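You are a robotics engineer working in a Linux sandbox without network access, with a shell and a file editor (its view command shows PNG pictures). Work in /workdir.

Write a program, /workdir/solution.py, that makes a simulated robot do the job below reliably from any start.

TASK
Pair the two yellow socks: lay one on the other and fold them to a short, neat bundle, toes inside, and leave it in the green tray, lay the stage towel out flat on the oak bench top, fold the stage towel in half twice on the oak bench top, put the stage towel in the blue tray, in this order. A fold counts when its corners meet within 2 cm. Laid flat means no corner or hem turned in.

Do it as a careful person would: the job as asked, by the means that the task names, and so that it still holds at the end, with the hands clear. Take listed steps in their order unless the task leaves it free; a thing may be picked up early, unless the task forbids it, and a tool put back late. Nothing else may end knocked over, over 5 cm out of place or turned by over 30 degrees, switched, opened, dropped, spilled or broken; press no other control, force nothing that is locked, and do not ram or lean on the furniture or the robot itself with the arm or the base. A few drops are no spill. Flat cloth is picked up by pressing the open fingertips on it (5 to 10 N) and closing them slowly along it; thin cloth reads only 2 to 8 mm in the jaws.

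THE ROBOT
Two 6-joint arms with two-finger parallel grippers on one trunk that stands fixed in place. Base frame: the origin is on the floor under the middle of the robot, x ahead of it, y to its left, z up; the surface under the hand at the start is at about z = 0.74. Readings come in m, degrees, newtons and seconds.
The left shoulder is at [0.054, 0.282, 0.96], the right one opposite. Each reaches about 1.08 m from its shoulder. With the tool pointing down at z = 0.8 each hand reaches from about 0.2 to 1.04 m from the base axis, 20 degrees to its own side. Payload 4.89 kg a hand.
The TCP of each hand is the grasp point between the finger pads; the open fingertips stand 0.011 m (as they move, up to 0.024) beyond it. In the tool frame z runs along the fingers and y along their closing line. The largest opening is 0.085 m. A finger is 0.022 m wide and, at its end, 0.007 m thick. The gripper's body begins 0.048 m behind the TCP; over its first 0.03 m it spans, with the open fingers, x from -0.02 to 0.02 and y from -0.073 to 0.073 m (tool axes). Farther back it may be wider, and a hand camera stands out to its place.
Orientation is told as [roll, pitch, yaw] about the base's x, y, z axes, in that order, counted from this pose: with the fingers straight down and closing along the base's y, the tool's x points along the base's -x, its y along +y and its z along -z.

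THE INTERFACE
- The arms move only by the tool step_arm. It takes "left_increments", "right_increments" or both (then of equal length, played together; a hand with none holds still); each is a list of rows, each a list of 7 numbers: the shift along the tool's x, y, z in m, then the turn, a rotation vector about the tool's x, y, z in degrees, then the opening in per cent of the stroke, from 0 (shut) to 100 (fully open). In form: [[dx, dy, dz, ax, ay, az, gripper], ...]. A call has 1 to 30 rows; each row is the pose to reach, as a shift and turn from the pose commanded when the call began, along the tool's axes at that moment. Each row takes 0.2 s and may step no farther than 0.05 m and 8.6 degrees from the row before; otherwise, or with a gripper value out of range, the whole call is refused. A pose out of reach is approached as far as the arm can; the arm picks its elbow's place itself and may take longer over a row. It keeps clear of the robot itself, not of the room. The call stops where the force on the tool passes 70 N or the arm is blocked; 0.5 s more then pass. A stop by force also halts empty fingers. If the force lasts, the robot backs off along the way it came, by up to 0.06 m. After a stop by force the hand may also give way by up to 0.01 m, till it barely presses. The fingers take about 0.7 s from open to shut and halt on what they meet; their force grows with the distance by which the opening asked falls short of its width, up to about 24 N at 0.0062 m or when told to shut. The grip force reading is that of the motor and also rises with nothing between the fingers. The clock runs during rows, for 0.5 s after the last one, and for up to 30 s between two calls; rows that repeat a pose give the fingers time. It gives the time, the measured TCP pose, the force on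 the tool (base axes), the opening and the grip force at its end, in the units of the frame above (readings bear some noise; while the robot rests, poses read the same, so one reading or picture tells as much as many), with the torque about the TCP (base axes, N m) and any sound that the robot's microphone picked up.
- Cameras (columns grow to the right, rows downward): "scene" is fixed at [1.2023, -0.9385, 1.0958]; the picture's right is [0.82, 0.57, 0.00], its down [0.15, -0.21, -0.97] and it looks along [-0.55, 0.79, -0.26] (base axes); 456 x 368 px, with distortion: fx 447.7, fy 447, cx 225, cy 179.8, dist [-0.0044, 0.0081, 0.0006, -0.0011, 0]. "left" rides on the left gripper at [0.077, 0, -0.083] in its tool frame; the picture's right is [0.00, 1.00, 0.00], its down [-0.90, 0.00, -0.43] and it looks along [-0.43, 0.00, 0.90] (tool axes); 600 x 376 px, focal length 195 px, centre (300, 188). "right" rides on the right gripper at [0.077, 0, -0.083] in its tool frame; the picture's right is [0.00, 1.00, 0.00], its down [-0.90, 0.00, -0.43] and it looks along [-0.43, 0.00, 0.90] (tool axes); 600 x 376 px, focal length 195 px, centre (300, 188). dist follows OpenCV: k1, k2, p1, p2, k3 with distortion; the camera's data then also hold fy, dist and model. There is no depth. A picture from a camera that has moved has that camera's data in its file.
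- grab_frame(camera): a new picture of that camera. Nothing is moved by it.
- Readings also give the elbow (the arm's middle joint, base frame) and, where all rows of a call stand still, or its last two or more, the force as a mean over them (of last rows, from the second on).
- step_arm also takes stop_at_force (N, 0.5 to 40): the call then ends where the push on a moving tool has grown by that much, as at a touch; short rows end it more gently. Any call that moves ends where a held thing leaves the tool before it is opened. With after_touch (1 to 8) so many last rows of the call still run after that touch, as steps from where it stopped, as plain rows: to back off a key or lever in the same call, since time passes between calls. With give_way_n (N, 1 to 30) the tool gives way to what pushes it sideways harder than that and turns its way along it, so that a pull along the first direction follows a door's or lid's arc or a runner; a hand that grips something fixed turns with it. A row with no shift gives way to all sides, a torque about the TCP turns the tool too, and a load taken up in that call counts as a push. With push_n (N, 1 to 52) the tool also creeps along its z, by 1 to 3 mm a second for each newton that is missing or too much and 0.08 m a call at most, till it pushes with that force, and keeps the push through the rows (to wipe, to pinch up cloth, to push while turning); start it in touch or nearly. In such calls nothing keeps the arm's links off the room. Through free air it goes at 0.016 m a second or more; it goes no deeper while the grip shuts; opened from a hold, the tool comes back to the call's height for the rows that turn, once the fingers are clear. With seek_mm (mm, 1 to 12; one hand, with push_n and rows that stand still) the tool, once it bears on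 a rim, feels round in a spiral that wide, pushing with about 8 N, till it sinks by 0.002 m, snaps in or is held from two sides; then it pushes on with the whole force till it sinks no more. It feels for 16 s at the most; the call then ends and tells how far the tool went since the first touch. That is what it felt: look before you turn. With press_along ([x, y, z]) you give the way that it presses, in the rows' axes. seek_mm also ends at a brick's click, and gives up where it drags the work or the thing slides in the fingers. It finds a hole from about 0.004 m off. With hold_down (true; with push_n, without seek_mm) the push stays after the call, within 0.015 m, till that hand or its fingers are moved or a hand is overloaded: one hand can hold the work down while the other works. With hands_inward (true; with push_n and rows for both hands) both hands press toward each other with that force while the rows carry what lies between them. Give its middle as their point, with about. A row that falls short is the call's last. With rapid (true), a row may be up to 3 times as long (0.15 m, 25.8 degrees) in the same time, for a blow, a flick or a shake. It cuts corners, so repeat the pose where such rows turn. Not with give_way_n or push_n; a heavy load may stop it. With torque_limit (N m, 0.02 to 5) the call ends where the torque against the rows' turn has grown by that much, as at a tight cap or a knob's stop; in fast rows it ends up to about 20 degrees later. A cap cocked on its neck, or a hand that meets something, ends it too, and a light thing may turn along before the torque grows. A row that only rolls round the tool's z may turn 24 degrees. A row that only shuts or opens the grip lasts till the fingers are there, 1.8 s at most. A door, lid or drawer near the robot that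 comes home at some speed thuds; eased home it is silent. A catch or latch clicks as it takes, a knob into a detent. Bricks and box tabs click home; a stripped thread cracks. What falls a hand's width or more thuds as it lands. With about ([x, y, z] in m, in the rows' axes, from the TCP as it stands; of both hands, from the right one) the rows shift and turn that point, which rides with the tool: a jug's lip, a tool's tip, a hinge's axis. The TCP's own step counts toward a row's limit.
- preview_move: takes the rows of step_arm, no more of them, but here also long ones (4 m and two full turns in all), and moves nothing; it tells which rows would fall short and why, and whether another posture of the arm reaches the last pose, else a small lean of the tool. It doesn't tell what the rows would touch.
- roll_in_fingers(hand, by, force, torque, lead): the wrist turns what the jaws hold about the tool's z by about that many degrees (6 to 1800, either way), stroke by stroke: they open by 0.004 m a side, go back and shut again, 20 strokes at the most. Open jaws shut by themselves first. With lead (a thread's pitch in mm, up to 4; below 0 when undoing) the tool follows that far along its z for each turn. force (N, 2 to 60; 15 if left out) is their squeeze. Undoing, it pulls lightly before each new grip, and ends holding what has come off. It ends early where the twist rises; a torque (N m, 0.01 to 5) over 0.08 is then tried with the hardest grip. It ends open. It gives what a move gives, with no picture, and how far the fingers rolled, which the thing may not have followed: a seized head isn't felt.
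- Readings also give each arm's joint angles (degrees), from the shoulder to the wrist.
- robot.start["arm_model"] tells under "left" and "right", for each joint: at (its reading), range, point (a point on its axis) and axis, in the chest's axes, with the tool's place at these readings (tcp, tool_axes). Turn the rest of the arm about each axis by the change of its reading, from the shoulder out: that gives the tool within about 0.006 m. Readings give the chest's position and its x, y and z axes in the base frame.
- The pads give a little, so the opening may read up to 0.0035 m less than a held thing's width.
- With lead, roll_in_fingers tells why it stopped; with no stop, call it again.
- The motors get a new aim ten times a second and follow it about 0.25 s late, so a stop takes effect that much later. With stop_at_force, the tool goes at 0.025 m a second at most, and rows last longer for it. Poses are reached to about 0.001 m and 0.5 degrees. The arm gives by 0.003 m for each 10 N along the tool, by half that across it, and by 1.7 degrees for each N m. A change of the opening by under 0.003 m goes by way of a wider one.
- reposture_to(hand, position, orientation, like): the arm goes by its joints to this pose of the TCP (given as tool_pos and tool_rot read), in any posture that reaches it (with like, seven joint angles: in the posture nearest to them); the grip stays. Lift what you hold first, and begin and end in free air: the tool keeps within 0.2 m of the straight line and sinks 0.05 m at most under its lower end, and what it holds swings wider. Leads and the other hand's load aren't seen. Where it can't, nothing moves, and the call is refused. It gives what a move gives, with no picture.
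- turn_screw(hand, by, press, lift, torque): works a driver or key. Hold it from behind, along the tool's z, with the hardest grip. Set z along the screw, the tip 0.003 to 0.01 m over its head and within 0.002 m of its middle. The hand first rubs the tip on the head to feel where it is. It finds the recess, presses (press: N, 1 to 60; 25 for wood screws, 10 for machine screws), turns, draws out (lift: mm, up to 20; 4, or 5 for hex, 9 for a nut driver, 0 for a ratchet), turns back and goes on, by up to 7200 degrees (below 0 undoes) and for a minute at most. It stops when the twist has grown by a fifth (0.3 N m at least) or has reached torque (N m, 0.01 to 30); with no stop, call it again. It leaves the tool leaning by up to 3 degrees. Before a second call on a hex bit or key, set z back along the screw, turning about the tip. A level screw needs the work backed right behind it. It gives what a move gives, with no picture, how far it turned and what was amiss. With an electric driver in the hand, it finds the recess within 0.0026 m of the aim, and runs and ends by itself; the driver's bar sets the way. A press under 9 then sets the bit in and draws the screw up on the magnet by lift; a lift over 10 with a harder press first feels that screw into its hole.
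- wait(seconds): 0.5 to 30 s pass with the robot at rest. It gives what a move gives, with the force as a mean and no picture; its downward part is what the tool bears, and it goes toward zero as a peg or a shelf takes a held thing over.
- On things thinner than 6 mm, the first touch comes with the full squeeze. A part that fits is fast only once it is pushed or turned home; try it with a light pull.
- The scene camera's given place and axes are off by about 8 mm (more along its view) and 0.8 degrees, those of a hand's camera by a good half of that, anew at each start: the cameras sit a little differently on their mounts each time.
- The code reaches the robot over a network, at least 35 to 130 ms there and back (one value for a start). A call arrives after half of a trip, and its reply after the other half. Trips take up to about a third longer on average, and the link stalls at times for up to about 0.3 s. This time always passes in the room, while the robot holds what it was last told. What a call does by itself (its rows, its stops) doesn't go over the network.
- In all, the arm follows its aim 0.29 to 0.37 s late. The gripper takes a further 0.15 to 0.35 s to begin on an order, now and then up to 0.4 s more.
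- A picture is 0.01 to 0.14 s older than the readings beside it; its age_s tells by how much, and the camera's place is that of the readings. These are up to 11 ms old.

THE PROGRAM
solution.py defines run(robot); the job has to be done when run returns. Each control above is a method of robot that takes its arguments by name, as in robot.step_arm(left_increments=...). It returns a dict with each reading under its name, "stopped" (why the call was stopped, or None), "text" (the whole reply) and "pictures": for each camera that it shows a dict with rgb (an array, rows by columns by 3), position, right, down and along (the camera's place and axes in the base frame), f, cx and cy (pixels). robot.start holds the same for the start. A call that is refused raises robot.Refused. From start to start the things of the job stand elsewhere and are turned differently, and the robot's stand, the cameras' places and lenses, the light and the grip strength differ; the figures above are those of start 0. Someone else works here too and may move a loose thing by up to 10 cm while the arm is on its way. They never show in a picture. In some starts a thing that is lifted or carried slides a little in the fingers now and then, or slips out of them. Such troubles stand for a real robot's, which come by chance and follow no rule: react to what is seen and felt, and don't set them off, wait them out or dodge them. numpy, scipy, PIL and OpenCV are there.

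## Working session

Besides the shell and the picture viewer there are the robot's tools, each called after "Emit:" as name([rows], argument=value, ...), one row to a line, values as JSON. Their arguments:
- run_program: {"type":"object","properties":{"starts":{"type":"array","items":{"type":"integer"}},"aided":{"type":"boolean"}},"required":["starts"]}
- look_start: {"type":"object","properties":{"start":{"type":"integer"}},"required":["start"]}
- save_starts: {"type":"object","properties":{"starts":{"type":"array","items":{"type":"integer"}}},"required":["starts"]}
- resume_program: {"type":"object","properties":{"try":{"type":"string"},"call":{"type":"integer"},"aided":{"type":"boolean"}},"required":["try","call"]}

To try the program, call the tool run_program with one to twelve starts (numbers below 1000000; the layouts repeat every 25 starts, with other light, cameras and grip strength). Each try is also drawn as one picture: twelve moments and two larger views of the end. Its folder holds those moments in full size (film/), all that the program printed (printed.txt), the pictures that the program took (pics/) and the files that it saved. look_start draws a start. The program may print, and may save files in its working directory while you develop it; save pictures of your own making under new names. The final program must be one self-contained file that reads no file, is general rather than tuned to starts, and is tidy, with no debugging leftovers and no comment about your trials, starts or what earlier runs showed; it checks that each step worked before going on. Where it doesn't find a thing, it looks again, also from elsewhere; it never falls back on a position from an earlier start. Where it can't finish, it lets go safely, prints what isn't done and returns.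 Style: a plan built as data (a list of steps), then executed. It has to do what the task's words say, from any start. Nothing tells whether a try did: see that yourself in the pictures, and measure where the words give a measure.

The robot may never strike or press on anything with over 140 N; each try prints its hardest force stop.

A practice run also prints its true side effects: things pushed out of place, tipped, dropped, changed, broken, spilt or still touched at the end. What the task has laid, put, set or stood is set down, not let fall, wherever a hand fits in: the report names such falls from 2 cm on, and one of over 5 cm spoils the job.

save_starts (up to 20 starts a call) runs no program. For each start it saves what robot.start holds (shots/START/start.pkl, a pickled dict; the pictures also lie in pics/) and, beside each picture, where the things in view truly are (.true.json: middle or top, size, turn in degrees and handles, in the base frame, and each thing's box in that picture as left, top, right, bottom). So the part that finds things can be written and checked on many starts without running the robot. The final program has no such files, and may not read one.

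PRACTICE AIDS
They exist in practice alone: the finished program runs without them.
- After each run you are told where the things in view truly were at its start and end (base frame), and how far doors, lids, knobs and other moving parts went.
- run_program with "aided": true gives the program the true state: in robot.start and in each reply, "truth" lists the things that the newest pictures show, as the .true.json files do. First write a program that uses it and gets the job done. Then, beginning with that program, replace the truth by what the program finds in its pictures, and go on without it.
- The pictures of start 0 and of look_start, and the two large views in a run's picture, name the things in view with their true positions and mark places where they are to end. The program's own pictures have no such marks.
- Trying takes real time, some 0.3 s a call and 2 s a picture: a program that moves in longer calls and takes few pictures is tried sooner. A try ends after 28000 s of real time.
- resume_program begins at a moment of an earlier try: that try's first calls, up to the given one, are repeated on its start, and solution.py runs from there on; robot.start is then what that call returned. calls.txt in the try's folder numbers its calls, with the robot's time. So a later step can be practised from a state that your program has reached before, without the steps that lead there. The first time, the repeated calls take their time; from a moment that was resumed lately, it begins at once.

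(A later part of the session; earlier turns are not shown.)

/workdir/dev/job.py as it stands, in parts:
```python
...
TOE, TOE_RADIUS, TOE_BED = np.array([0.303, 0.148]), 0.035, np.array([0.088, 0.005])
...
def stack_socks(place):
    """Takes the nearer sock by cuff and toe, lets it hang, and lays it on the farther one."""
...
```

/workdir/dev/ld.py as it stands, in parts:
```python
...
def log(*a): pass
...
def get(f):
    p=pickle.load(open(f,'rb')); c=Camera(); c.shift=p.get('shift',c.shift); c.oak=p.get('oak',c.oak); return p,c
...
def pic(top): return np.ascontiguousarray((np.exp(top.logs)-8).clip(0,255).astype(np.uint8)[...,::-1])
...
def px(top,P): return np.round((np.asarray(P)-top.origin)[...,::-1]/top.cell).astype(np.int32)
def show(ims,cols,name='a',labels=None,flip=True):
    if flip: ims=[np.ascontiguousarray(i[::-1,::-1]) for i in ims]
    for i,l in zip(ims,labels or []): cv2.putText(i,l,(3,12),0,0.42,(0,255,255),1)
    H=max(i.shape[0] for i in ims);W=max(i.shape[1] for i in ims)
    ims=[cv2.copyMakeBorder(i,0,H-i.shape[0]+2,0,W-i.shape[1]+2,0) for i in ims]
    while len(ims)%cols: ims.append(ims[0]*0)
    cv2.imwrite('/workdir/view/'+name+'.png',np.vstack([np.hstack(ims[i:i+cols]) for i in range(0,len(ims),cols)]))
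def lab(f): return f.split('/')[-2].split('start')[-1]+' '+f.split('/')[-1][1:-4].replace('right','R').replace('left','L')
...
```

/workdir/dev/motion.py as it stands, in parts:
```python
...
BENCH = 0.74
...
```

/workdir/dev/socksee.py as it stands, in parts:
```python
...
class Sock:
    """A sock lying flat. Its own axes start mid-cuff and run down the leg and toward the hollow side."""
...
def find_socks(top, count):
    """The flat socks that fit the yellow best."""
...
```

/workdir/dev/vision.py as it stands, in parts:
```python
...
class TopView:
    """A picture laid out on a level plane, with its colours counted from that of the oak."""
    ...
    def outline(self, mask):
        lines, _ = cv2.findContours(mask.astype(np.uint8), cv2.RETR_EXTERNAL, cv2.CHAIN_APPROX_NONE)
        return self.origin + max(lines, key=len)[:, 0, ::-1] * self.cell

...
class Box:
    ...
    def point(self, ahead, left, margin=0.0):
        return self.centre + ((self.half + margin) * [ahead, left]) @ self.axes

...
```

```bash
cd /workdir/dev; cat vision.py socksee.py towelsee.py devkit.py
```

```text
# ---------------------------------------------------------------- seeing

CAMERA_PLACE = np.array([0.077, 0.0, -0.083])
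CAMERA_AXES = np.array([[0, 1, 0], [-0.903, 0, -0.43], [-0.43, 0, 0.903]])
OAK = np.log([208.0, 165.0, 117.0])


def disc(radius):
    return cv2.getStructuringElement(cv2.MORPH_ELLIPSE, (2 * radius + 1, 2 * radius + 1))


def parts_of(mask):
    """The connected parts of a mask, the largest first."""
    count, labels, stats, _ = cv2.connectedComponentsWithStats(mask.astype(np.uint8), connectivity=4)
    return [labels == i + 1 for i in np.argsort(-stats[1:, cv2.CC_STAT_AREA])[:8]]


class Camera:
    """A hand camera, with what has been learnt of its mount and of its colours."""

    def __init__(self):
        self.shift, self.oak = np.zeros(3), OAK

    def learn_colours(self, picture):
        """Takes the commonest oak-like colour on the bench's plane as the one that all others are told from."""
        for spread in (0.22, 0.12, 0.07):
            top = TopView(picture, self, (BENCH_X, (-1.0, 1.0)), BENCH, 0.008)
            like = top.seen & (np.hypot(top.red, top.yellow) < spread) & (np.abs(top.light) < 0.6)
            if like.sum() > 200:
                self.oak = np.median(top.logs[like], axis=0)

    def learn_mount(self, picture):
        """Finds the camera's offset from where the open fingertips appear; tells whether both were plain to see."""
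        def pixels(points, shift=0.0):
            seen = (np.array(points) - CAMERA_PLACE - shift) @ CAMERA_AXES.T
            return np.array([picture["cx"], picture["cy"]]) + picture["f"] * seen[:, :2] / seen[:, 2:]

        bright = picture["rgb"].max(axis=2).astype(np.float32)
        steps = np.arange(-22, 22.1, 0.25)
        shifts = np.stack(np.meshgrid(steps, steps), -1).reshape(-1, 1, 2)
        corners, found = [], []
        for s in (-1, 1):
            pad = [[-0.008, s * 0.0425, 0.011], [0.011, s * 0.0425, 0.011],
                   [0.011, s * 0.0495, 0.011], [0.011, s * 0.0495, -0.004]]
            line = pixels(pad)
            spots = np.concatenate([np.linspace(a, b, 10)[1:-1] for a, b in zip(line, line[1:])])
            out = np.repeat([-s * left_of(unit(b - a)) for a, b in zip(line, line[1:])], 8, axis=0)
            deep, inside, outside, clear = (
                map_coordinates(bright, (spots + shifts + out * d).transpose(2, 0, 1)[::-1], order=1)
                for d in (-4, -1.5, 1.5, 4))
            score = (np.sqrt(np.clip((outside - inside) / (clear + 10), 0, 1)) - 0.3 * deep / (clear + 10)).mean(axis=1)
            if score.max() < 0.4:
                return False
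            corners.append(pad[1])
            found.append(line[1] + shifts[score.argmax(), 0])
        fit = least_squares(lambda shift: (pixels(corners, shift) - found).ravel(), np.zeros(3))
        if np.abs(fit.fun).max() > 1.5 or np.abs(fit.x).max() > 0.016:
            return False
        self.shift = fit.x
        return True

    def frame(self, picture):
        axes = np.array([picture["right"], picture["down"], picture["along"]])
        return np.array(picture["position"]) + axes.T @ CAMERA_AXES @ self.shift, axes

    def project(self, picture, points):
        place, axes = self.frame(picture)
        seen = (points - place) @ axes.T
        depth = np.maximum(seen[..., 2:], 1e-3)
        return np.array([picture["cx"], picture["cy"]]) + picture["f"] * seen[..., :2] / depth


class TopView:
    """A picture laid out on a level plane, with its colours counted from that of the oak."""

    def __init__(self, picture, camera, window, z, cell=0.002):
        self.origin, self.cell, self.z = np.array([window[0][0], window[1][0]]), cell, z
        self.eye = camera.frame(picture)[0]
        self.grid = np.stack(np.meshgrid(*(np.arange(a, b, cell) for a, b in window), indexing="ij"), -1)
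        spots = camera.project(picture, np.dstack([self.grid, np.full(self.grid.shape[:2], z)])).astype(np.float32)
        column, row = spots[..., 0], spots[..., 1]
        height, width = picture["rgb"].shape[:2]
        breadth = np.interp(row, [200, 222, 240, 376], [22, 26, 75, 290]) + 1000 * picture.get("gap", FULL_GAP)
        fingers = (np.abs(column - picture["cx"]) < breadth) & (row > 200)
        self.seen = (column >= 0) & (column <= width - 1) & (row >= 0) & (row <= height - 1) & ~fingers
        smooth = cv2.GaussianBlur(picture["rgb"].astype(np.float32), (0, 0), 0.7)
        self.logs = np.log(cv2.remap(smooth, column, row, cv2.INTER_LINEAR) + 8)
        r, g, b = np.moveaxis(self.logs - camera.oak, -1, 0)
        self.red, self.yellow, self.light = r - g, g - b, g

    def hide(self, box):
        """Counts a box, and what lies behind it, as unseen."""
        foot = np.array([box.point(a, b, 0.004) for a in (-1, 1) for b in (-1, 1)])
        rim = self.eye[:2] + (foot - self.eye[:2]) * (self.eye[2] - self.z) / max(self.eye[2] - box.top, 0.02)
        self.seen &= ~self.filled(cv2.convexHull(np.vstack([foot, rim]).astype(np.float32))[:, 0])

    def tidy(self, mask, close=0.003, clear=0.003):
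        mask = cv2.morphologyEx((mask & self.seen).astype(np.uint8), cv2.MORPH_CLOSE, disc(round(close / self.cell)))
        return cv2.morphologyEx(mask, cv2.MORPH_OPEN, disc(round(clear / self.cell))) > 0

    def coloured(self, name):
        red, yellow, light = self.red, self.yellow, self.light
        return self.tidy({
            "oak": (np.abs(red) < 0.12) & (np.abs(yellow) < 0.17) & (light > -0.9),
            "sock": (yellow > 0.22) & (np.abs(red) < 0.2) & (light > -0.9),
            "blue": (red < -0.33) & (yellow < -0.42) & (light > -1.5),
            "green": (red < -0.3) & (yellow > -0.25) & (light > -1.7),
            "grey": (np.abs(yellow - self.grey()) < 0.055) & (np.abs(red + 0.23) < 0.11) & (light > -1.3),
        }[name])

    def grey(self):
        """The tint of the basket, the coldest of the neutral things."""
        neutral = self.seen & (np.abs(self.red + 0.23) < 0.1) & (np.abs(self.yellow + 0.41) < 0.13) & (self.light > -1)
        return np.percentile(self.yellow[neutral], 30) if neutral.any() else -0.39

    def area(self, mask):
        return mask.sum() * self.cell ** 2

    def cut_off(self, mask):
        """The share of a shape's edge that borders on the unseen."""
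        edge = (cv2.dilate(mask.astype(np.uint8), disc(2)) > 0) & ~mask
        return (edge & ~self.seen).sum() / max(edge.sum(), 1)

    def outline(self, mask):
        lines, _ = cv2.findContours(mask.astype(np.uint8), cv2.RETR_EXTERNAL, cv2.CHAIN_APPROX_NONE)
        return self.origin + max(lines, key=len)[:, 0, ::-1] * self.cell

    def filled(self, polygon):
        mask = np.zeros(self.seen.shape, np.uint8)
        corners = np.round((np.asarray(polygon) - self.origin)[:, ::-1] / self.cell * 16).astype(np.int32)
        return cv2.fillPoly(mask, [corners], 1, shift=4) > 0

    def at(self, values, points):
        index = np.moveaxis((np.asarray(points) - self.origin) / self.cell, -1, 0)
        return map_coordinates(values.astype(np.float32), index, order=1, mode="nearest")


class Box:
    """An open box on the bench. Its first axis points away from the robot, its second to the left."""

    def __init__(self, points, height):
        (x, y), (a, b), angle = cv2.minAreaRect(np.asarray(points, np.float32) * 1000)
        turn = wrap(angle, 90)
        self.centre, self.top = np.array([x, y]) / 1000, BENCH + height
        self.axes = np.array([way(turn), way(turn + 90)])
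        self.half = np.array([a, b] if abs(wrap(angle - turn, 180)) < 45 else [b, a]) / 2000

    def point(self, ahead, left, margin=0.0):
        return self.centre + ((self.half + margin) * [ahead, left]) @ self.axes

    def outside(self, points):
        """How far points lie outside the walls; below zero within them."""
        return (np.abs((np.asarray(points)[..., :2] - self.centre) @ self.axes.T) - self.half).max(axis=-1)

    def clearance(self, points):
        return np.maximum(np.abs(self.outside(points) + 0.003) - 0.003, points[..., 2] - self.top).min()


def find_box(picture, camera, colour, height, least):
    """The box of that colour: what shows it both at the height of its rim and at that of its foot."""
    rim, foot = (TopView(picture, camera, ((BENCH_X[0], 1.2), (-1.0, 1.0)), BENCH + z, 0.003) for z in (height, 0.002))
    hulls = []
    for top in (rim, foot):
        parts = parts_of(top.coloured(colour))
        if not parts:
            return None
        hulls.append(top.filled(cv2.convexHull(top.outline(parts[0]).astype(np.float32))[:, 0]))
    mask = hulls[0] & hulls[1]
    if rim.area(mask) < least:
        return None
    box = Box(rim.outline(mask), height)
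    return box if rim.area(mask) > 0.88 * 4 * box.half.prod() else None


def find_front(picture, camera, y):
    """How far ahead the oak begins, or None."""
    top = TopView(picture, camera, ((0.4, 0.7), (y - 0.2, y + 0.2)), BENCH, 0.001)
    rise = np.where(top.seen[:-4] & top.seen[4:] & (np.abs(top.light[4:]) < 0.4), top.light[4:] - top.light[:-4], 0)
    profile = np.median(rise, axis=1)
    return top.grid[profile.argmax() + 2, 0, 0] if profile.max() > 0.2 else None

# ---------------------------------------------------------------- socks

class Sock:
    """A sock lying flat. Its own axes start mid-cuff and run down the leg and toward the hollow side."""

    SHAPE = np.array([[0, -41], [190, -43], [220, -31], [245, -6], [337, 124], [336, 166], [315, 182], [262, 169],
                      [192, 66], [170, 52], [140, 44], [0, 41]]) / 1000

    def __init__(self, origin, turn, mirror):
        self.origin, self.turn, self.mirror = np.array(origin, float), turn, mirror
        self.axes = np.array([way(turn), way(turn + 90 * mirror)])
        self.misfit = 0.0

    def point(self, own):
        return self.origin + np.asarray(own) @ self.axes

    def way(self, own_heading):
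        return way(own_heading) @ self.axes

    def outline(self):
        return self.point(self.SHAPE)

    def reversed(self):
        """The same bend with cuff and toe exchanged."""
        return Sock(self.point((0.32, 0.176)), heading(self.way(235)), -self.mirror)


def signed_distance(top, mask):
    inside, outside = (cv2.distanceTransform(m.astype(np.uint8), cv2.DIST_L2, 5) for m in (mask, ~mask))
    return (outside - inside + np.where(mask, 0.5, -0.5)) * top.cell


def settle_sock(top, distance, sock):
    """Shifts and turns a sock's outline until it lies on the edge of the yellow."""
    shape = np.vstack([Sock.SHAPE, Sock.SHAPE[:1]])
    rim = np.concatenate([np.linspace(a, b, int(dist(a, b) / 0.005), endpoint=False) for a, b in zip(shape, shape[1:])])

    def misses(p):
        points = Sock(p[:2], p[2] * 300, sock.mirror).point(rim)
        return top.at(distance, points) * (top.at(top.seen, points) > 0.99)

    fit = least_squares(misses, [*sock.origin, sock.turn / 300], loss="cauchy", f_scale=0.003, diff_step=1e-4)
    best = Sock(fit.x[:2], fit.x[2] * 300, sock.mirror)
    best.misfit = float(np.minimum(np.abs(fit.fun), 0.008).mean())
    return best


def find_socks(top, count):
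    """The flat socks that fit the yellow best."""
    mask = top.coloured("sock")
    distance = signed_distance(top, mask)
    evidence, step, socks = np.where(top.seen, mask * 2.0 - 1, 0).astype(np.float32), 3, []
    size = int(0.23 / (top.cell * step))
    for _ in range(count):
        small = cv2.blur(evidence, (step, step))[::step, ::step]
        best = (0.0, None)
        for mirror in (1, -1):
            for turn in range(0, 360, 5):
                middle = Sock((0, 0), turn, mirror).point((0.175, 0.06))
                corners = Sock(-middle, turn, mirror).outline()[:, ::-1] / (top.cell * step) + size
                stencil = cv2.fillPoly(np.zeros((2 * size + 1,) * 2, np.float32), [np.int32(corners * 16)], 1.0, shift=4)
                score = cv2.filter2D(small, -1, stencil / stencil.sum(), borderType=cv2.BORDER_CONSTANT)
                if score.max() > best[0]:
                    spot = top.origin + np.array(np.unravel_index(score.argmax(), score.shape)) * top.cell * step
                    best = (score.max(), Sock(spot - middle, turn, mirror))
        if best[0] < 0.55:
            break
        sock = min((settle_sock(top, distance, s) for s in (best[1], best[1].reversed())), key=lambda s: s.misfit)
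        evidence[top.filled(sock.outline())] = -0.3
        socks.append(sock)
    return socks

# ---------------------------------------------------------------- towel

TOWEL_WIDTH, TOWEL_LENGTH, STRIPE_INSET = 0.298, 0.436, 0.037


class Corner:
    """A corner of the towel that lies open, with the ways inward along its short and its long edge."""

    def __init__(self, xy, turn, mirror, score=0.0):
        self.xy, self.mirror, self.score = np.array(xy), mirror, score
        self.short, self.long = way(turn), way(turn + 90 * mirror)


def towel_in(top, ground):
    """The towel's shape against the given ground, and its red stripes."""
    stripes = (top.red > -0.04) & (top.yellow < -0.2) & (top.red - top.yellow > 0.3) & top.seen
    if ground == "grey":
        cloth = (top.yellow > top.grey() + 0.045) & (top.yellow < -0.12)
    else:
        cloth = (top.red + top.yellow < -0.3) & (top.red > -0.33) & (top.light > -0.9)
    return top.tidy(cloth | stripes, 0.004, 0.004), stripes


def find_corners(top, cloth, stripes):
    """Places where two edges meet squarely and a stripe runs beside one of them, the surest first."""
    size = int(0.07 / top.cell)
    offsets = np.stack(np.meshgrid(*[np.arange(-size, size + 1) * top.cell] * 2, indexing="ij"), -1)
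    ground, cloth, stripes = (m.astype(np.float32) for m in (top.seen & ~cloth, cloth, stripes))
    poses, best, index = [], np.zeros(cloth.shape, np.float32), np.zeros(cloth.shape, int)

    def share(values, stencil):
        return cv2.filter2D(values, -1, stencil.astype(np.float32) / stencil.sum(), borderType=cv2.BORDER_CONSTANT)

    for mirror in (1, -1):
        for turn in range(0, 360, 6):
            a, b = offsets @ way(turn), offsets @ way(turn + 90 * mirror)
            near, depth = (a < 0.055) & (b < 0.04), np.minimum(a, b)
            score = (share(cloth, near & (depth > 0) & (depth < 0.01)) * share(ground, near & (depth < 0) & (depth > -0.01))) ** 2
            score *= np.clip(0.3 + 1.5 * share(stripes, near & (b > 0) & (np.abs(a - STRIPE_INSET) < 0.007)), 0, 1)
            index[score > best] = len(poses)
            best = np.maximum(best, score)
            poses.append((turn, mirror))
    corners = []
    while len(corners) < 4 and best.max() > 0.45:
        spot = np.unravel_index(best.argmax(), best.shape)
        corners.append(Corner(top.grid[spot], *poses[index[spot]], best[spot]))
        best[np.linalg.norm(top.grid - top.grid[spot], axis=-1) < 0.04] = 0
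    return corners


def sharpened(outline, corner):
    """Where the straight edges on both sides of a rounded corner of an outline meet."""
    index = int(np.linalg.norm(outline - corner, axis=1).argmin())
    lines = []
    for sense in (1, -1):
        run = outline[(index + sense * np.arange(min(40, len(outline) // 4))) % len(outline)]
        run = run[np.abs(np.linalg.norm(run - corner, axis=1) - 0.03) < 0.021]
        if len(run) < 5:
            return np.array(corner)
        dx, dy, x, y = cv2.fitLine(run.astype(np.float32), cv2.DIST_L2, 0, 0.01, 0.01).ravel()
        lines.append((-dy, dx, dx * y - dy * x))
    normals, offsets = np.array(lines)[:, :2], np.array(lines)[:, 2]
    if abs(np.linalg.det(normals)) < 0.7:
        return np.array(corner)
    meeting = np.linalg.solve(normals, offsets)
    return meeting if dist(meeting, corner) < 0.015 else np.array(corner)


def levelled(outline, corner, out, inward):
    """The corner brought in line with the flat middle of its edge, for a corner that stands up appears too far out."""
    along, beyond = (outline - corner) @ inward, (outline - corner) @ out
    run = (along > 0.04) & (along < 0.15) & (np.abs(beyond) < 0.035)
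    if run.sum() < 25:
        return corner
    return corner + out * np.clip(np.polyfit(along[run], beyond[run], 1)[1], -0.02, 0.01)


class Sheet:
    """The towel's outline on the bench. Its corners run near right, far right, far left, near left."""

    def __init__(self, top, mask):
        self.outline, self.area = top.outline(mask), top.area(mask)
        frame = Box(self.outline, 0)
        self.centre, self.axes, self.size = frame.centre, frame.axes, 2 * frame.half
        own = (self.outline - self.centre) @ self.axes.T
        tips = [self.outline[(own @ d).argmax()] for d in ((-1, -1), (1, -1), (1, 1), (-1, 1))]
        self.corners = np.array([sharpened(self.outline, tip) for tip in tips], float)
        self.sides = np.linalg.norm(np.roll(self.corners, -1, axis=0) - self.corners, axis=1)
        self.bluntness = max(dist(tip, frame.point(*np.sign((tip - self.centre) @ self.axes.T))) for tip in tips)

    def excess(self, ahead, across):
        """By how much the sides are longer than they should be."""
        return self.sides - [ahead, across, ahead, across]

    def far_edge(self, spot):
        """The point of the outline that lies straight ahead of a spot within it."""
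        own = (self.outline - spot) @ self.axes.T
        return self.outline[np.where(np.abs(own[:, 1]) < 0.003, own[:, 0], -1).argmax()]


# ---- development only
import os, pickle, time
_log = open("log.txt", "w")
def _f(v):
    if isinstance(v, np.ndarray): return np.round(v.astype(float), 3).tolist()
    if isinstance(v, (float, np.floating)): return round(float(v), 3)
    if isinstance(v, dict): return {k: _f(x) for k, x in v.items()}
    if isinstance(v, (list, tuple)): return [_f(x) for x in v]
    return v
def log(*a): print(*map(_f, a), file=_log, flush=True)
def start_no(): return int(os.getcwd().split("start")[-1].split("_")[0])
WATCH = 3000
_t = [time.time()]
def note(self, part, options):
    r = self.reading; now = time.time()
    f = lambda v, n=1: np.round(v, n).tolist()
    log(f"[{r['t']:.1f} +{now-_t[0]:.0f}] n{len(part)}", options or '', r["stopped"] or '', *[
        f"{h[0]}: {f([*p.xy, p.z], 3)} s{p.side:.0f} l{f(p.lean, 0)} e{f((np.array(r[h+'_tool_pos']) - p.tcp()) * 1000)} F{f(self.force(h))} gap {self.gap(h)*1000:.1f}" for h, p in part[-1].items()])
    _t[0] = now
    extra = [l for l in r["text"].split("\n") if not l.startswith(("t:", "left_", "right_", "chest", "left joints", "right joints", "stopped in"))]
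    if extra: log("   NOTE", extra)
_n = [0]
_tag = [""]
def things(t, name): return [x for x in t or [] if x["name"] == name]
def truth_line(t, say=""):
    for q in things(t, "stage towel" if "towel" in _tag[0] else "yellow sock"):
        C = np.array(q["corners"]); m = C[:, :2].mean(0); C = C[np.argsort([(heading(c[:2] - m) + 180) % 360 for c in C])]
        log("   TRUE", say, q["centre"], C, "top", q["top_z"], "sides", np.linalg.norm((np.roll(C, -1, 0) - C)[:, :2], axis=1))
def peek(place, say): truth_line(place.arms.reading.get("truth"), say)
def snap(place, cam, tag="", **more):
    r = place.robot.grab_frame(camera=cam)
    p = r["pictures"][cam]; _n[0] += 1
    pickle.dump(dict(p, truth=r.get("truth"), **more), open(f"v{_n[0]:03d}_{cam}_{tag}.pkl", "wb"))
    log("look", _n[0], cam, tag); truth_line(r.get("truth"))
    return p
def _picture(self, hand):
    p = snap(self, hand, _tag[0], shift=self.cameras[hand].shift, oak=self.cameras[hand].oak, gap=self.arms.gap(hand), focus=self.focus)
    return {**p, "gap": self.arms.gap(hand)}
Workplace.picture = _picture
def tag(t): _tag[0] = t; log("==", t)
_run = run
def run(robot):
    import signal
    def _out(*a): raise KeyboardInterrupt("watchdog")
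    signal.signal(signal.SIGALRM, _out); signal.alarm(WATCH)
    globals().get("main", _run)(robot)
```

```bash
cd /workdir/dev; cat x4.py xp.py x6.py t8.py stub.py xs.py x1.py; cat lg.sh cv.py last.sh; ls ../; ls ../tries 2>/dev/null | tail -20
```

```text
def film(place, t):
    c = place.cameras["left"]
    snap(place, "left", "f_" + t + "_towel", shift=c.shift, oak=c.oak, focus=place.focus); snap(place, "scene", "s_" + t)

def main(robot):
    place = known(robot); tag("stow_towel")
    arms = place.arms; p = arms.pose["right"] = arms.measured("right", 0.0); tray = place.boxes["blue"]
    out = way(p.side - 270); shut = p.but(xy=p.xy + out * 0.035); heart = shut.xy - out * 0.08
    place.expect(heart, 0.3)
    inward, wall = -tray.axes[1], tray.point(0, 1)
    first, last, lean = heading(out), heading(inward), shut.lean @ left_of(out)
    def held(xy, height, turn, back=0.0):
        return {"right": Pose(xy, BENCH + height, shut.side + turn - first, way(turn + 90) * lean - way(turn) * back)}
    pivots = np.linspace(shut.xy - out * 0.11, (tray.centre[0], heart[1] - 0.07), 7)
    P = [held(pivot + way(turn) * 0.105, 0.055, turn, BACK0) for pivot, turn in zip(pivots, np.linspace(first, last, 7))]
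    place.arms.move(*P, pace=0.02)
    end = 2 * tray.half[1] - 0.07
    for i, (d, height, back) in enumerate(PATH):
        xy = wall + inward * (d if i < len(PATH) - 2 else end + d)
        place.arms.move({**held(xy, height, last, back), "left": Pose((0.68, xy[1] + 0.33), 0.9, 180, (0, -30))}, pace=0.02)
        if i > 0: film(place, str(i))
    place.unpinch({"right": inward}, 0.057)
    place.expect(tray.centre, 0.28, BENCH + 0.019); place.find("towel", 0.012)
BACK0 = 15
PATH = ((-0.04, 0.075, 30), (0.03, 0.1, 30), (0.09, 0.135, 30), (0.14, 0.135, 30), (-0.03, 0.075, 25), (0, 0.024, 10))

def main(robot):
    place = known(robot); tag("stow_towel"); arms = place.arms
    place.expect((0.72, place.middle + 0.06), 0.33, BENCH + 0.012)
    top, cloth = place.find("towel", 0.012); sheet = Sheet(top, cloth); snap(place, "scene", "s_0")
    a, b = sheet.corners[0], sheet.corners[1]; along = unit(b - a); inward = left_of(along)
    spots = [a + along * d + inward * 0.006 for d in np.arange(0.015, 0.21, 0.024)]
    for i, spot in enumerate(spots):
        p = Pose(spot, BENCH + 0.045, 180 + heading(along))
        arms.move({"right": p}, {"right": p.but(z=BENCH + 0.007), "pace": 0.015}, {"rows": 2})
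        if i == 4: snap(place, "scene", "s_1")
        arms.move({"right": p, "pace": 0.03})
    place.expect((0.72, place.middle + 0.06), 0.33, BENCH + 0.012); place.find("towel", 0.012); snap(place, "scene", "s_2")
exec(open('/workdir/dev/ld.py').read())
import ast,re
ims=[];L=[]
for r in sorted(glob.glob('/workdir/runs/024_start*')):
    lines=open(r+'/log.txt').read().split('\n'); out=[]
    for i,l in enumerate(lines):
        if not l.startswith('RESULT'): continue
        layers=int(l.split()[1]); res=ast.literal_eval(l[9:])
        cs=[k for k in range(i) if lines[k].startswith('corner ')][-4:-2]
        C={lines[k].split()[1]:np.array(ast.literal_eval(re.search(r'\[.*?\]',lines[k]).group())) for k in cs}
        N={lines[k].split()[1]:int(lines[k-1].split()[1]) for k in cs}
        across=unit(C['left']-C['right']); o=-left_of(across); d={}
        for h in HANDS:
            p,c=get(glob.glob(r+f'/v{N[h]:03d}_*')[0]); m=C[h]-across*LEFTWARD[h]*.05
            top=TopView(p,c,((m[0]-.13,min(m[0]+.13,1.085)),(m[1]-.13,m[1]+.13)),BENCH+.004*layers)
            top.seen&=(top.grid-C[h])@o<.04
            ol=top.outline(parts_of(towel_in(top,'oak')[0])[0])
            ol=ol[top.at(cv2.erode(top.seen.astype(np.uint8),disc(2)),ol)>.99]
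            d[h]=(levelled(ol,C[h],o,-across*LEFTWARD[h])-C[h])@o
        sh=[l for l in lines[i:] if l.startswith('sheet')][0]; sides=ast.literal_eval(re.search(r'sides (\[.*?\])',sh).group(1))
        out.append(' '.join(f"{h[0]}: tab {res[h][0]*1000:.0f}->{(res[h][0]-d[h])*1000:.0f} over {res[h][1]*1000:3.0f} len {sides[{1:{'left':2,'right':0},2:{'left':3,'right':1}}[layers][h]]*1000:.0f}" for h in HANDS))
    print(r[-3:],' | '.join(out))
# stub.py runs... : writes xs.py with what the program knew in those runs (for resumed experiments)
import sys,glob,pickle,ast,re
K={}
for r in [d for a in sys.argv[1:] for d in sorted(glob.glob('/workdir/runs/'+a))]:
    L=open(r+'/log.txt').read().split('\n')
    line=[l for l in L if l.startswith("{'")][0]; i=line.index('} ')+1
    boxes=ast.literal_eval(line[:i]); front=float([l for l in L if l.startswith('front')][0].split()[1])
    cams={}
    for h in ('left','right'):
        p=pickle.load(open(sorted(glob.glob(r+f'/v*_{h}_*.pkl'))[-1],'rb')); cams[h]=(p['shift'].tolist(),p['oak'].tolist())
    K[int(r.split('start')[-1])]=(boxes,front,cams)
open('/workdir/dev/xs.py','w').write('\nKNOWN = '+repr(K)+'''
def known(robot):
    place = Workplace(robot); boxes, place.front, cams = KNOWN[start_no()]
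    for n, (c, s, a) in boxes.items():
        A = np.array([way(a), way(a + 90)])
        place.boxes[n] = Box([c + (np.array(s) / 2 * q) @ A for q in ((1, 1), (1, -1), (-1, -1), (-1, 1))], BOXES[n][2])
    for h, (s, o) in cams.items(): place.cameras[h].shift, place.cameras[h].oak = np.array(s), np.array(o)
    place.middle = free_middle(place, ("blue", "green"))
    for h in HANDS:
        if place.arms.pose[h].gap < 0.002: place.arms.pose[h].gap = 0.0
    return place
''')

KNOWN = {100: ({'basket': [[0.827, 0.405], [0.47, 0.338], -3.814], 'blue': [[0.712, -0.439], [0.225, 0.282], 0.0], 'green': [[0.941, -0.361], [0.165, 0.196], 3.576]}, 0.549, {'left': ([0.0024428246212774224, 0.0011777574863857938, -0.0005746847568935372], [5.265277862548828, 4.970651626586914, 4.509185791015625]), 'right': ([0.0027560242696143982, 0.0014257503527784212, -0.0028953681956799342], [5.196843147277832, 4.896207332611084, 4.479099750518799])}), 101: ({'blue': [[0.695, -0.423], [0.228, 0.286], -3.576], 'green': [[0.932, -0.424], [0.167, 0.198], -2.386], 'basket': [[0.837, 0.328], [0.478, 0.342], 2.121]}, 0.55, {'left': ([0.0, 0.0, 0.0], [5.278820514678955, 5.022012233734131, 4.6187052726745605]), 'right': ([0.004206191799093649, -0.00031518344065376654, -0.008694218584009625], [5.219130516052246, 4.9499335289001465, 4.567294120788574])}), 102: ({'basket': [[0.834, 0.307], [0.469, 0.339], 6.34], 'blue': [[0.695, -0.506], [0.226, 0.284], 2.862], 'green': [[0.926, -0.472], [0.162, 0.192], 0.0]}, 0.55, {'left': ([-0.00012495896342277273, -0.0036627703102658686, 0.003682345892249807], [5.2164201736450195, 4.99003267288208, 4.585620403289795]), 'right': ([-0.0010243718920240896, 0.004204615538223915, 0.0018257305305430934], [4.987659454345703, 4.732032775878906, 4.329415321350098])}), 103: ({'basket':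 [[0.842, 0.389], [0.468, 0.336], 0.0], 'blue': [[0.695, -0.436], [0.225, 0.282], -2.726], 'green': [[0.945, -0.367], [0.165, 0.197], 4.764]}, 0.552, {'left': ([-0.0034644802637135105, -0.006857452151539205, 0.0028935006493554538], [5.336503028869629, 5.053847789764404, 4.584545135498047]), 'right': ([0.001875554142241543, -0.0004212310786275482, 0.005036996505129491], [5.047451019287109, 4.826789855957031, 4.449799060821533])}), 104: ({'blue': [[0.693, -0.421], [0.231, 0.288], 0.0], 'green': [[0.918, -0.422], [0.165, 0.201], 0.0], 'basket': [[0.846, 0.373], [0.47, 0.336], -1.023]}, 0.545, {'left': ([0.003890794676975864, 0.002887184708535646, -0.003977285081709975], [5.199695587158203, 4.986207008361816, 4.589591979980469]), 'right': ([0.0, 0.0, 0.0], [5.088244915008545, 4.796001434326172, 4.363078594207764])}), 105: ({'basket': [[0.832, 0.343], [0.47, 0.336], -1.685], 'blue': [[0.694, -0.475], [0.227, 0.285], 3.576], 'green': [[0.941, -0.427], [0.166, 0.197], 7.595]}, 0.552, {'left': ([-0.0009846655566799081, -0.003854234794098498, -0.005598723089737232], [5.407410621643066, 5.130405426025391, 4.704745292663574]), 'right': ([0.003555723326890777, -0.0007310338373748854, 0.0008302130676418215], [5.086535930633545, 4.853764533996582, 4.46364164352417])}), 106: ({'blue': [[0.683, -0.484], [0.222, 0.282], 0.0], 'green': [[0.925, -0.435], [0.165, 0.197], 9.462], 'basket': [[0.817, 0.312], [0.468, 0.338], 5.194]}, 0.548, {'left': ([0.0, 0.0, 0.0], [5.091279983520508, 4.8778486251831055, 4.459988594055176]), 'right': ([-0.00021632920143405379, -0.0012891773456212591, 0.008107124279017705], [5.1633172035217285, 4.875425338745117, 4.462772369384766])}), 107: ({'blue': [[0.694, -0.546], [0.227, 0.285], 4.236], 'green': [[0.93, -0.518], [0.165, 0.195], 0.0], 'basket': [[0.821, 0.233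], [0.462, 0.33], 0.0]}, 0.549, {'left': ([0.0016403755806299913, -0.004303844354119262, 0.00432096761569239], [5.14232063293457, 4.931637763977051, 4.517287731170654]), 'right': ([0.0045853262924271864, -0.001581078630959296, 0.003456081870022225], [5.120704650878906, 4.9237213134765625, 4.568304538726807])}), 108: ({'basket': [[0.813, 0.469], [0.475, 0.345], 4.145], 'blue': [[0.692, -0.325], [0.222, 0.282], 0.0], 'green': [[0.934, -0.299], [0.166, 0.199], -3.814]}, 0.551, {'left': ([0.0, 0.0, 0.0], [5.132422924041748, 4.873785972595215, 4.469675540924072]), 'right': ([0.0051856641280948555, 0.0015593102992490309, -0.0003794504961276766], [5.108500003814697, 4.8586626052856445, 4.506720542907715])}), 109: ({'basket': [[0.807, 0.311], [0.464, 0.336], -1.302], 'blue': [[0.698, -0.47], [0.228, 0.285], 0.0], 'green': [[0.926, -0.487], [0.162, 0.192], 0.0]}, 0.549, {'left': ([6.240227761140624e-05, 0.0010444511228046276, 0.005167127615845382], [5.193488121032715, 4.912051200866699, 4.464096546173096]), 'right': ([0.0014425820248449215, 0.004693425298542958, -0.006806501810274081], [4.967878341674805, 4.726407051086426, 4.359029293060303])}), 110: ({'basket': [[0.807, 0.345], [0.468, 0.339], 2.726], 'blue': [[0.699, -0.478], [0.228, 0.287], -4.764], 'green': [[0.937, -0.427], [0.166, 0.198], 7.125]}, 0.55, {'left': ([0.0018076680506406884, -0.0011255923837723203, -0.0033469663951916813], [5.301055908203125, 5.045285701751709, 4.584906578063965]), 'right': ([0.000334929106478488, 0.0014248802241077357, 0.00836962823516655], [5.0500288009643555, 4.785567760467529, 4.345303058624268])}), 111: ({'basket': [[0.836, 0.342], [0.47, 0.336], 1.637], 'blue': [[0.692, -0.503], [0.222, 0.279], 0.0], 'green': [[0.929, -0.413], [0.165, 0.197], -5.194]}, 0.551, {'left': ([0.002065551764596082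, 0.0012579033813037391, -0.0014185454651975257], [5.317235946655273, 5.036190986633301, 4.625583648681641]), 'right': ([0.0008034522321872959, -0.000652320239894235, 0.0005965037410516882], [5.124018669128418, 4.856986999511719, 4.504846572875977])})}
def known(robot):
    place = Workplace(robot); boxes, place.front, cams = KNOWN[start_no()]
    for n, (c, s, a) in boxes.items():
        A = np.array([way(a), way(a + 90)])
        place.boxes[n] = Box([c + (np.array(s) / 2 * q) @ A for q in ((1, 1), (1, -1), (-1, -1), (-1, 1))], BOXES[n][2])
    for h, (s, o) in cams.items(): place.cameras[h].shift, place.cameras[h].oak = np.array(s), np.array(o)
    place.middle = free_middle(place, ("blue", "green"))
    for h in HANDS:
        if place.arms.pose[h].gap < 0.002: place.arms.pose[h].gap = 0.0
    return place

def clear_socks(place):
    place.expect((0.81, place.middle), 0.54)
    top, cloth, socks = see_flat_socks(place, 2)
    for sock in socks:
        own = (0.15, 0.044)
        hand = min(HANDS, key=lambda h: dist(sock.point(own), ARM_BASE[h]))
        grip = place.best((Grip(hand, sock.point(own), sock.way(90), Bite(0.025, 0.04, 6), flip) for flip in (1, -1)), 180)
        place.hover(grip)
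        place.pinch([grip], BENCH + 0.002, 0.0, 9.0)
        p = place.arms.pose[hand].but(lean=(0, 0))
        place.arms.move({hand: p.but(z=0.9, xy=p.xy - (0.06, 0))}, {hand: p.but(xy=(0.38, p.xy[1]), z=0.95)})
        place.arms.move({hand: place.arms.pose[hand].but(gap=0.05), "rows": 3})

def towel_only():
    PLAN[1:5] = [Step("clear", clear_socks, lambda place: GOOD)]
#!/bin/sh
# lg.sh dir [from-pattern] : condensed log
awk -v p="${2:-==}" '$0~p{f=1} f' /workdir/runs/$1/log.txt | grep -v '^look' | awk '/TRUE/{k=$0; if(k==a||k==b) next; b=a; a=k} {print}' | sed -e 's/ e\[[^]]*\]//g' -e 's/\([[ -]\)0\./\1./g' | cut -c1-260
# cv.py out cols half cell z globs : top views centred on the cloth
exec(open('/workdir/dev/ld.py').read())
out,cols,half,cell,z=sys.argv[1],int(sys.argv[2]),float(sys.argv[3]),float(sys.argv[4]),float(sys.argv[5])
ims=[];L=[]
for f in files(*sys.argv[6:]):
    p,c=get(f); ctr=np.array(p['focus'][0])
    t=TopView(p,c,[(ctr[0]-.2,ctr[0]+.2),(ctr[1]-.2,ctr[1]+.2)],z,.004)
    m=parts_of(towel_in(t,'oak')[0] if 'towel' in f else t.coloured('sock'))
    if m: g=t.grid[m[0]]; ctr=(g.min(0)+g.max(0))/2
    t=TopView(p,c,[(ctr[0]-half,ctr[0]+half),(ctr[1]-half,ctr[1]+half)],z,cell); im=pic(t)
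    im=np.clip(255*(im/np.percentile(im,99.5))**1.7,0,255).astype(np.uint8)
    for x in np.arange(.5,1.2,.05):
        for y in np.arange(-.8,.7,.05): cv2.drawMarker(im,tuple(map(int,px(t,(x,y)))),(255,60,0),0,3)
    ims.append(im); L.append(lab(f)+' %.2f %.2f'%tuple(ctr))
show(ims,cols,out,L)
#!/bin/sh
cd /workdir/dev; R=$(ls ../runs | tail -1); echo $R; python3 zm.py a 5 1.6 80 "$R/*_f_*" "$R/*_s_*"; python3 cv.py b 1 .16 .001 .758 "$R:stow_towel"
python3 - <<'P'
import cv2,numpy as np
a,b=cv2.imread('/workdir/view/a.png'),cv2.imread('/workdir/view/b.png')
cv2.imwrite('/workdir/view/a.png',np.vstack([a,cv2.copyMakeBorder(b,0,0,0,a.shape[1]-b.shape[1],0)]))
P
__pycache__
dev
pics
runs
shots
solution.py
start0
view
```

```bash
cd /workdir/dev; ./lg.sh 024_start106 | cut -c1-220 | head -70; cat ld.py; ls ../runs/024_start106
```

```text
== find_boxes
[2.4 +3] n9   l: [.8, .37, 1.22] s180 l[3.0, -.0] F[-.2, .3, 1.0] gap .0 r: [.8, -.37, 1.22] s180 l[3.0, .0] F[.0, .4, -1.0] gap .0
[6.3 +9] n14   l: [.789, -.095, .89] s180 l[.0, .0] F[-.7, -.1, .4] gap 85.2 r: [.55, -.521, 1.05] s180 l[.0, .0] F[.1, -1.1, .3] gap .0
[9.9 +10] n13   l: [.55, .319, 1.05] s180 l[.0, .0] F[.2, -.3, .0] gap .0 r: [.797, -.101, .89] s180 l[.0, .0] F[.2, .6, .2] gap 84.8
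[11.9 +5] n5   l: [.55, .319, 1.05] s180 l[.0, .0] F[-.3, .4, .5] gap .0 r: [.657, -.101, .89] s180 l[.0, .0] F[-.1, .8, .2] gap .0
front .548
{'blue': [[.683, -.484], [.222, .282], .0], 'green': [[.925, -.435], [.165, .197], 9.462], 'basket': [[.817, .312], [.468, .338], 5.194]} [[.001, .001, .005], [-.0, -.001, .008]]
VERDICT find the trays and the basket good
== stack_socks
[14.3 +6] n8   l: [.55, .319, 1.05] s180 l[.0, .0] F[-.1, .1, .2] gap .0 r: [.773, -.113, 1.18] s180 l[3.0, 1.0] F[.1, .2, .9] gap .0
find socks [.81, -.101] .54 area .066 cut .0
socks [[[.672, -.267], 103.257, -1, .002], [[.927, -.257], 72.965, 1, .002]] 1.927
[18.0 +9] n13   l: [.55, .319, 1.05] s180 l[.0, .0] F[-.6, -.2, .7] gap .0 r: [.94, -.213, .746] s180 l[.0, .0] F[-.4, .6, .9] gap .0
[20.0 +13] n7 {'push_n': 4.0}  r: [.941, -.243, .746] s180 l[.0, .0] F[-.9, .1, 4.2] gap .0
[23.4 +8] n13   l: [.55, .319, 1.05] s180 l[.0, .0] F[-.3, -.3, .3] gap .0 r: [.773, -.113, 1.18] s180 l[3.0, 1.0] F[-.8, .4, .0] gap .0
find socks [.81, -.101] .54 area .066 cut .0
socks [[[.672, -.266], 103.277, -1, .002], [[.928, -.284], 73.193, 1, .002]] 1.938
[28.0 +8] n14   l: [.774, .055, .88] s257 l[-6.0, 1.0] F[.2, -.1, -.2] gap 34.7 r: [.706, -.241, .88] s77 l[-6.0, 1.0] F[-.3, .0, -.2] gap 34.8
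confirm .043 .012
[29.7 +4] n5   l: [.774, .055, .745] s257 l[-6.0, 1.0] F[.2, -.3, -.4] gap 34.7 r: [.706, -.241, .745] s77 l[-6.0, 1.0] F[.4, .2, -.1] gap 34.8
[32.5 +23] n11 {'push_n': 7.0}  l: [.762, .057, .745] s257 l[-6.0, 1.0] F[.9, 1.2, 7.0] gap 2.3 r: [.694, -.238, .745] s77 l[-6.0, 1.0] F[1.7, -.8, 7.5] gap 2.0
[33.6 +11] n2   l: [.762, .057, .757] s257 l[-6.0, 1.0] F[-.3, .1, -.9] gap 2.3 r: [.694, -.238, .757] s77 l[-6.0, 1.0] F[-.4, .0, .3] gap 2.0
[38.9 +42] n23   l: [1.022, .071, .92] s279 l[28.0, -10.0] F[.5, -.3, .3] gap 2.3 r: [1.071, -.228, .92] s99 l[31.0, 6.0] F[.8, .2, .6] gap 2.0
[41.9 +35] n12   l: [.874, .047, .749] s279 l[.0, .0] F[.2, 1.2, 1.3] gap 2.3 r: [.923, -.252, .749] s99 l[.0, .0] F[.5, -.1, 2.1] gap 2.0
[44.6 +27] n10   l: [.841, .042, .819] s279 l[.0, .0] F[-.5, .0, -.4] gap 16.3 r: [.891, -.258, .819] s99 l[.0, .0] F[.8, -.4, -.2] gap 16.0
[48.2 +7] n14   l: [.55, .319, 1.05] s180 l[.0, .0] F[-.5, -.4, .0] gap .0 r: [.773, -.113, 1.18] s180 l[3.0, 1.0] F[.1, .9, .1] gap .0
find socks [.81, -.101] .54 area .041 cut .0
stacked 1.187
VERDICT lay one sock on the other good
== fold_toes
TROUBLE fold the toes in no way to take the toes
VERDICT fold the toes in None
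[51.3 +5] n5   l: [.55, .319, 1.05] s180 l[.0, .0] F[1.2, .5, .5] gap 30.1 r: [.773, -.113, 1.18] s180 l[3.0, 1.0] F[.7, .1, -.1] gap 30.4
== fold_toes
[52.6 +2] n3   l: [.55, .319, 1.05] s180 l[.0, .0] F[.1, .0, .1] gap .0 r: [.828, -.144, 1.18] s180 l[10.0, 4.0] F[.4, .0, -.1] gap .0
find socks [.931, -.11] .54 area .041 cut .0
TROUBLE fold the toes in no way to take the toes
VERDICT fold the toes in None
[55.7 +6] n5   l: [.55, .319, 1.05] s180 l[.0, .0] F[1.3, .0, .1] gap 29.9 r: [.828, -.144, 1.18] s180 l[10.0, 4.0] F[.0, .9, -1.1] gap 30.1
== fold_toes
[57.3 +2] n2   l: [.55, .319, 1.05] s180 l[.0, .0] F[.6, -.6, -.1] gap .1 r: [.828, -.143, 1.18] s180 l[10.0, 4.0] F[-.3, -.1, .6] gap .1
find socks [.931, -.109] .54 area .041 cut .0
TROUBLE fold the toes in no way to take the toes
VERDICT fold the toes in None
[60.4 +6] n5   l: [.55, .319, 1.05] s180 l[.0, .0] F[-.2, -.8, .4] gap 29.9 r: [.828, -.143, 1.18] s180 l[10.0, 4.0] F[1.2, .0, 1.3] gap 29.9
== fold_toes
[62.1 +2] n2   l: [.55, .319, 1.05] s180 l[.0, .0] F[.6, -1.2, .1] gap .0 r: [.828, -.143, 1.18] s180 l[10.0, 4.0] F[.2, -.3, 1.2] gap .0
find socks [.931, -.109] .54 area .04 cut .0
TROUBLE fold the toes in no way to take the toes
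VERDICT fold the toes in None
[65.4 +5] n5   l: [.55, .319, 1.05] s180 l[.0, .0] F[-.3, .0, .2] gap 30.0 r: [.828, -.143, 1.18] s180 l[10.0, 4.0] F[-1.3, .0, .5] gap 29.7
[68.4 +5] n11   l: [.55, .319, 1.05] s180 l[.0, .0] F[-.4, -.3, .1] gap .1 r: [.55, -.521, 1.05] s180 l[.0, .0] F[.0, -.4, .0] gap .0
import pickle,glob,sys
def log(*a): pass
exec(''.join(open('/workdir/dev/'+f).read() for f in ['head.py','motion.py','vision.py','socksee.py','towelsee.py','prim.py','job.py']))
def get(f):
    p=pickle.load(open(f,'rb')); c=Camera(); c.shift=p.get('shift',c.shift); c.oak=p.get('oak',c.oak); return p,c
def files(*g): return [f for a in g for f in sorted(glob.glob('/workdir/runs/'+a))]
def pic(top): return np.ascontiguousarray((np.exp(top.logs)-8).clip(0,255).astype(np.uint8)[...,::-1])
def gray(v,lo,hi): return cv2.cvtColor((np.clip((v-lo)/(hi-lo),0,1)*255).astype(np.uint8),cv2.COLOR_GRAY2BGR)
def px(top,P): return np.round((np.asarray(P)-top.origin)[...,::-1]/top.cell).astype(np.int32)
def show(ims,cols,name='a',labels=None,flip=True):
    if flip: ims=[np.ascontiguousarray(i[::-1,::-1]) for i in ims]
    for i,l in zip(ims,labels or []): cv2.putText(i,l,(3,12),0,0.42,(0,255,255),1)
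    H=max(i.shape[0] for i in ims);W=max(i.shape[1] for i in ims)
    ims=[cv2.copyMakeBorder(i,0,H-i.shape[0]+2,0,W-i.shape[1]+2,0) for i in ims]
    while len(ims)%cols: ims.append(ims[0]*0)
    cv2.imwrite('/workdir/view/'+name+'.png',np.vstack([np.hstack(ims[i:i+cols]) for i in range(0,len(ims),cols)]))
def lab(f): return f.split('/')[-2].split('start')[-1]+' '+f.split('/')[-1][1:-4].replace('right','R').replace('left','L')
_files=files
def files(*g):
    out=[]
    for a in g:
        if ':' in a:
            d,tags=a.split(':')
            for r in sorted(glob.glob('/workdir/runs/'+d)):
                for t in tags.split(','):
                    k=-1
                    if '@' in t: t,k=t.split('@'); k=int(k)
                    out+=sorted(glob.glob(r+'/v*'+t+'*.pkl'))[k:][:1]
        else: out+=_files(a)
    return out
calls.txt
film
film.png
log.txt
pics
printed.txt
solution.py
v001_right_find_boxes.pkl
v002_left_find_boxes.pkl
v003_left_find_boxes.pkl
v004_right_find_boxes.pkl
v005_right_find_boxes.pkl
v006_right_stack_socks.pkl
v007_right_stack_socks.pkl
v008_right_stack_socks.pkl
v009_right_stack_socks.pkl
v010_right_fold_toes.pkl
v011_right_fold_toes.pkl
v012_right_fold_toes.pkl
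```

```bash
cd /workdir/dev; cat > t9.py <<'E'
exec(open('/workdir/dev/ld.py').read())
exec(open('/workdir/dev/xs.py').read())
ims=[];L=[]
for f in ['/workdir/runs/024_start106/v007_right_stack_socks.pkl','/workdir/runs/024_start106/v008_right_stack_socks.pkl','/workdir/runs/024_start106/v009_right_stack_socks.pkl','/workdir/runs/024_start106/v012_right_fold_toes.pkl']:
    p,c=get(f)
    t=TopView(p,c,[(.55,1.1),(-.45,.2)],BENCH+.003,.002); im=pic(t)
    ss=find_socks(t,1 if 'v009' in f or 'v012' in f else 2)
    for s in ss:
        print(s.origin,s.turn,s.mirror,s.misfit, s.point(TOE))
        cv2.polylines(im,[px(t,s.outline())],True,(0,0,255),1)
    ims.append(im);L.append(lab(f))
show(ims,4,'a',L)
E
python3 t9.py
```

```text
[ 0.92816525 -0.28439402] 73.15245289887459 1 0.0015739951049908996 [0.87433483 0.04849527]
[ 0.671932   -0.26643038] 103.26847439403365 -1 0.0015677788760513067 [0.74643837 0.06244923]
[0.85538239 0.06187265] -50.36685063724026 -1 0.004246831405907869 [ 0.93467555 -0.26588579]
[0.85551586 0.0624198 ] -50.369808471779564 -1 0.004278031177818775 [ 0.93479209 -0.26534274]
```

View /workdir/view/a.png

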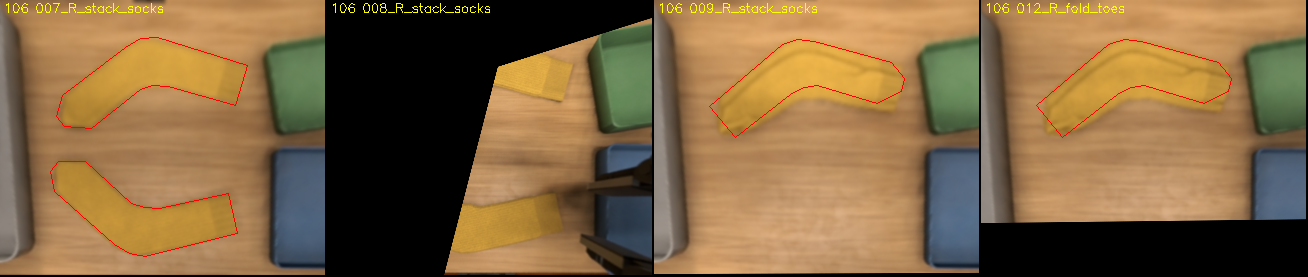

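```bash
cd /workdir/dev; cat > t9.py <<'E'
exec(open('/workdir/dev/ld.py').read())
import ast
ims=[];L=[]
for r in sorted(glob.glob('/workdir/runs/'+sys.argv[1])):
    lines=open(r+'/log.txt').read().split('\n')
    s=[l for l in lines if l.startswith('socks')][-1]; S=ast.literal_eval(s[6:s.rindex(']')+1])[1]
    low=Sock(*S[:3]); sp=[l for l in lines if l.startswith('stacked')][0]
    p,c=get(sorted(glob.glob(r+'/v*stack_socks.pkl'))[-1]); m=low.point((.17,.06))
    t=TopView(p,c,[(m[0]-.13,m[0]+.13),(m[1]-.22,m[1]+.22)],BENCH+.003,.0012); im=pic(t)
    im=np.clip(255*(im/np.percentile(im,99.5))**1.7,0,255).astype(np.uint8)
    cv2.polylines(im,[px(t,low.outline())],True,(0,0,255),1)
    ims.append(im);L.append(r[-3:]+' '+sp)
show(ims,4,'a',L)
E
python3 t9.py '024_start*'
```

```text
(no output)
```

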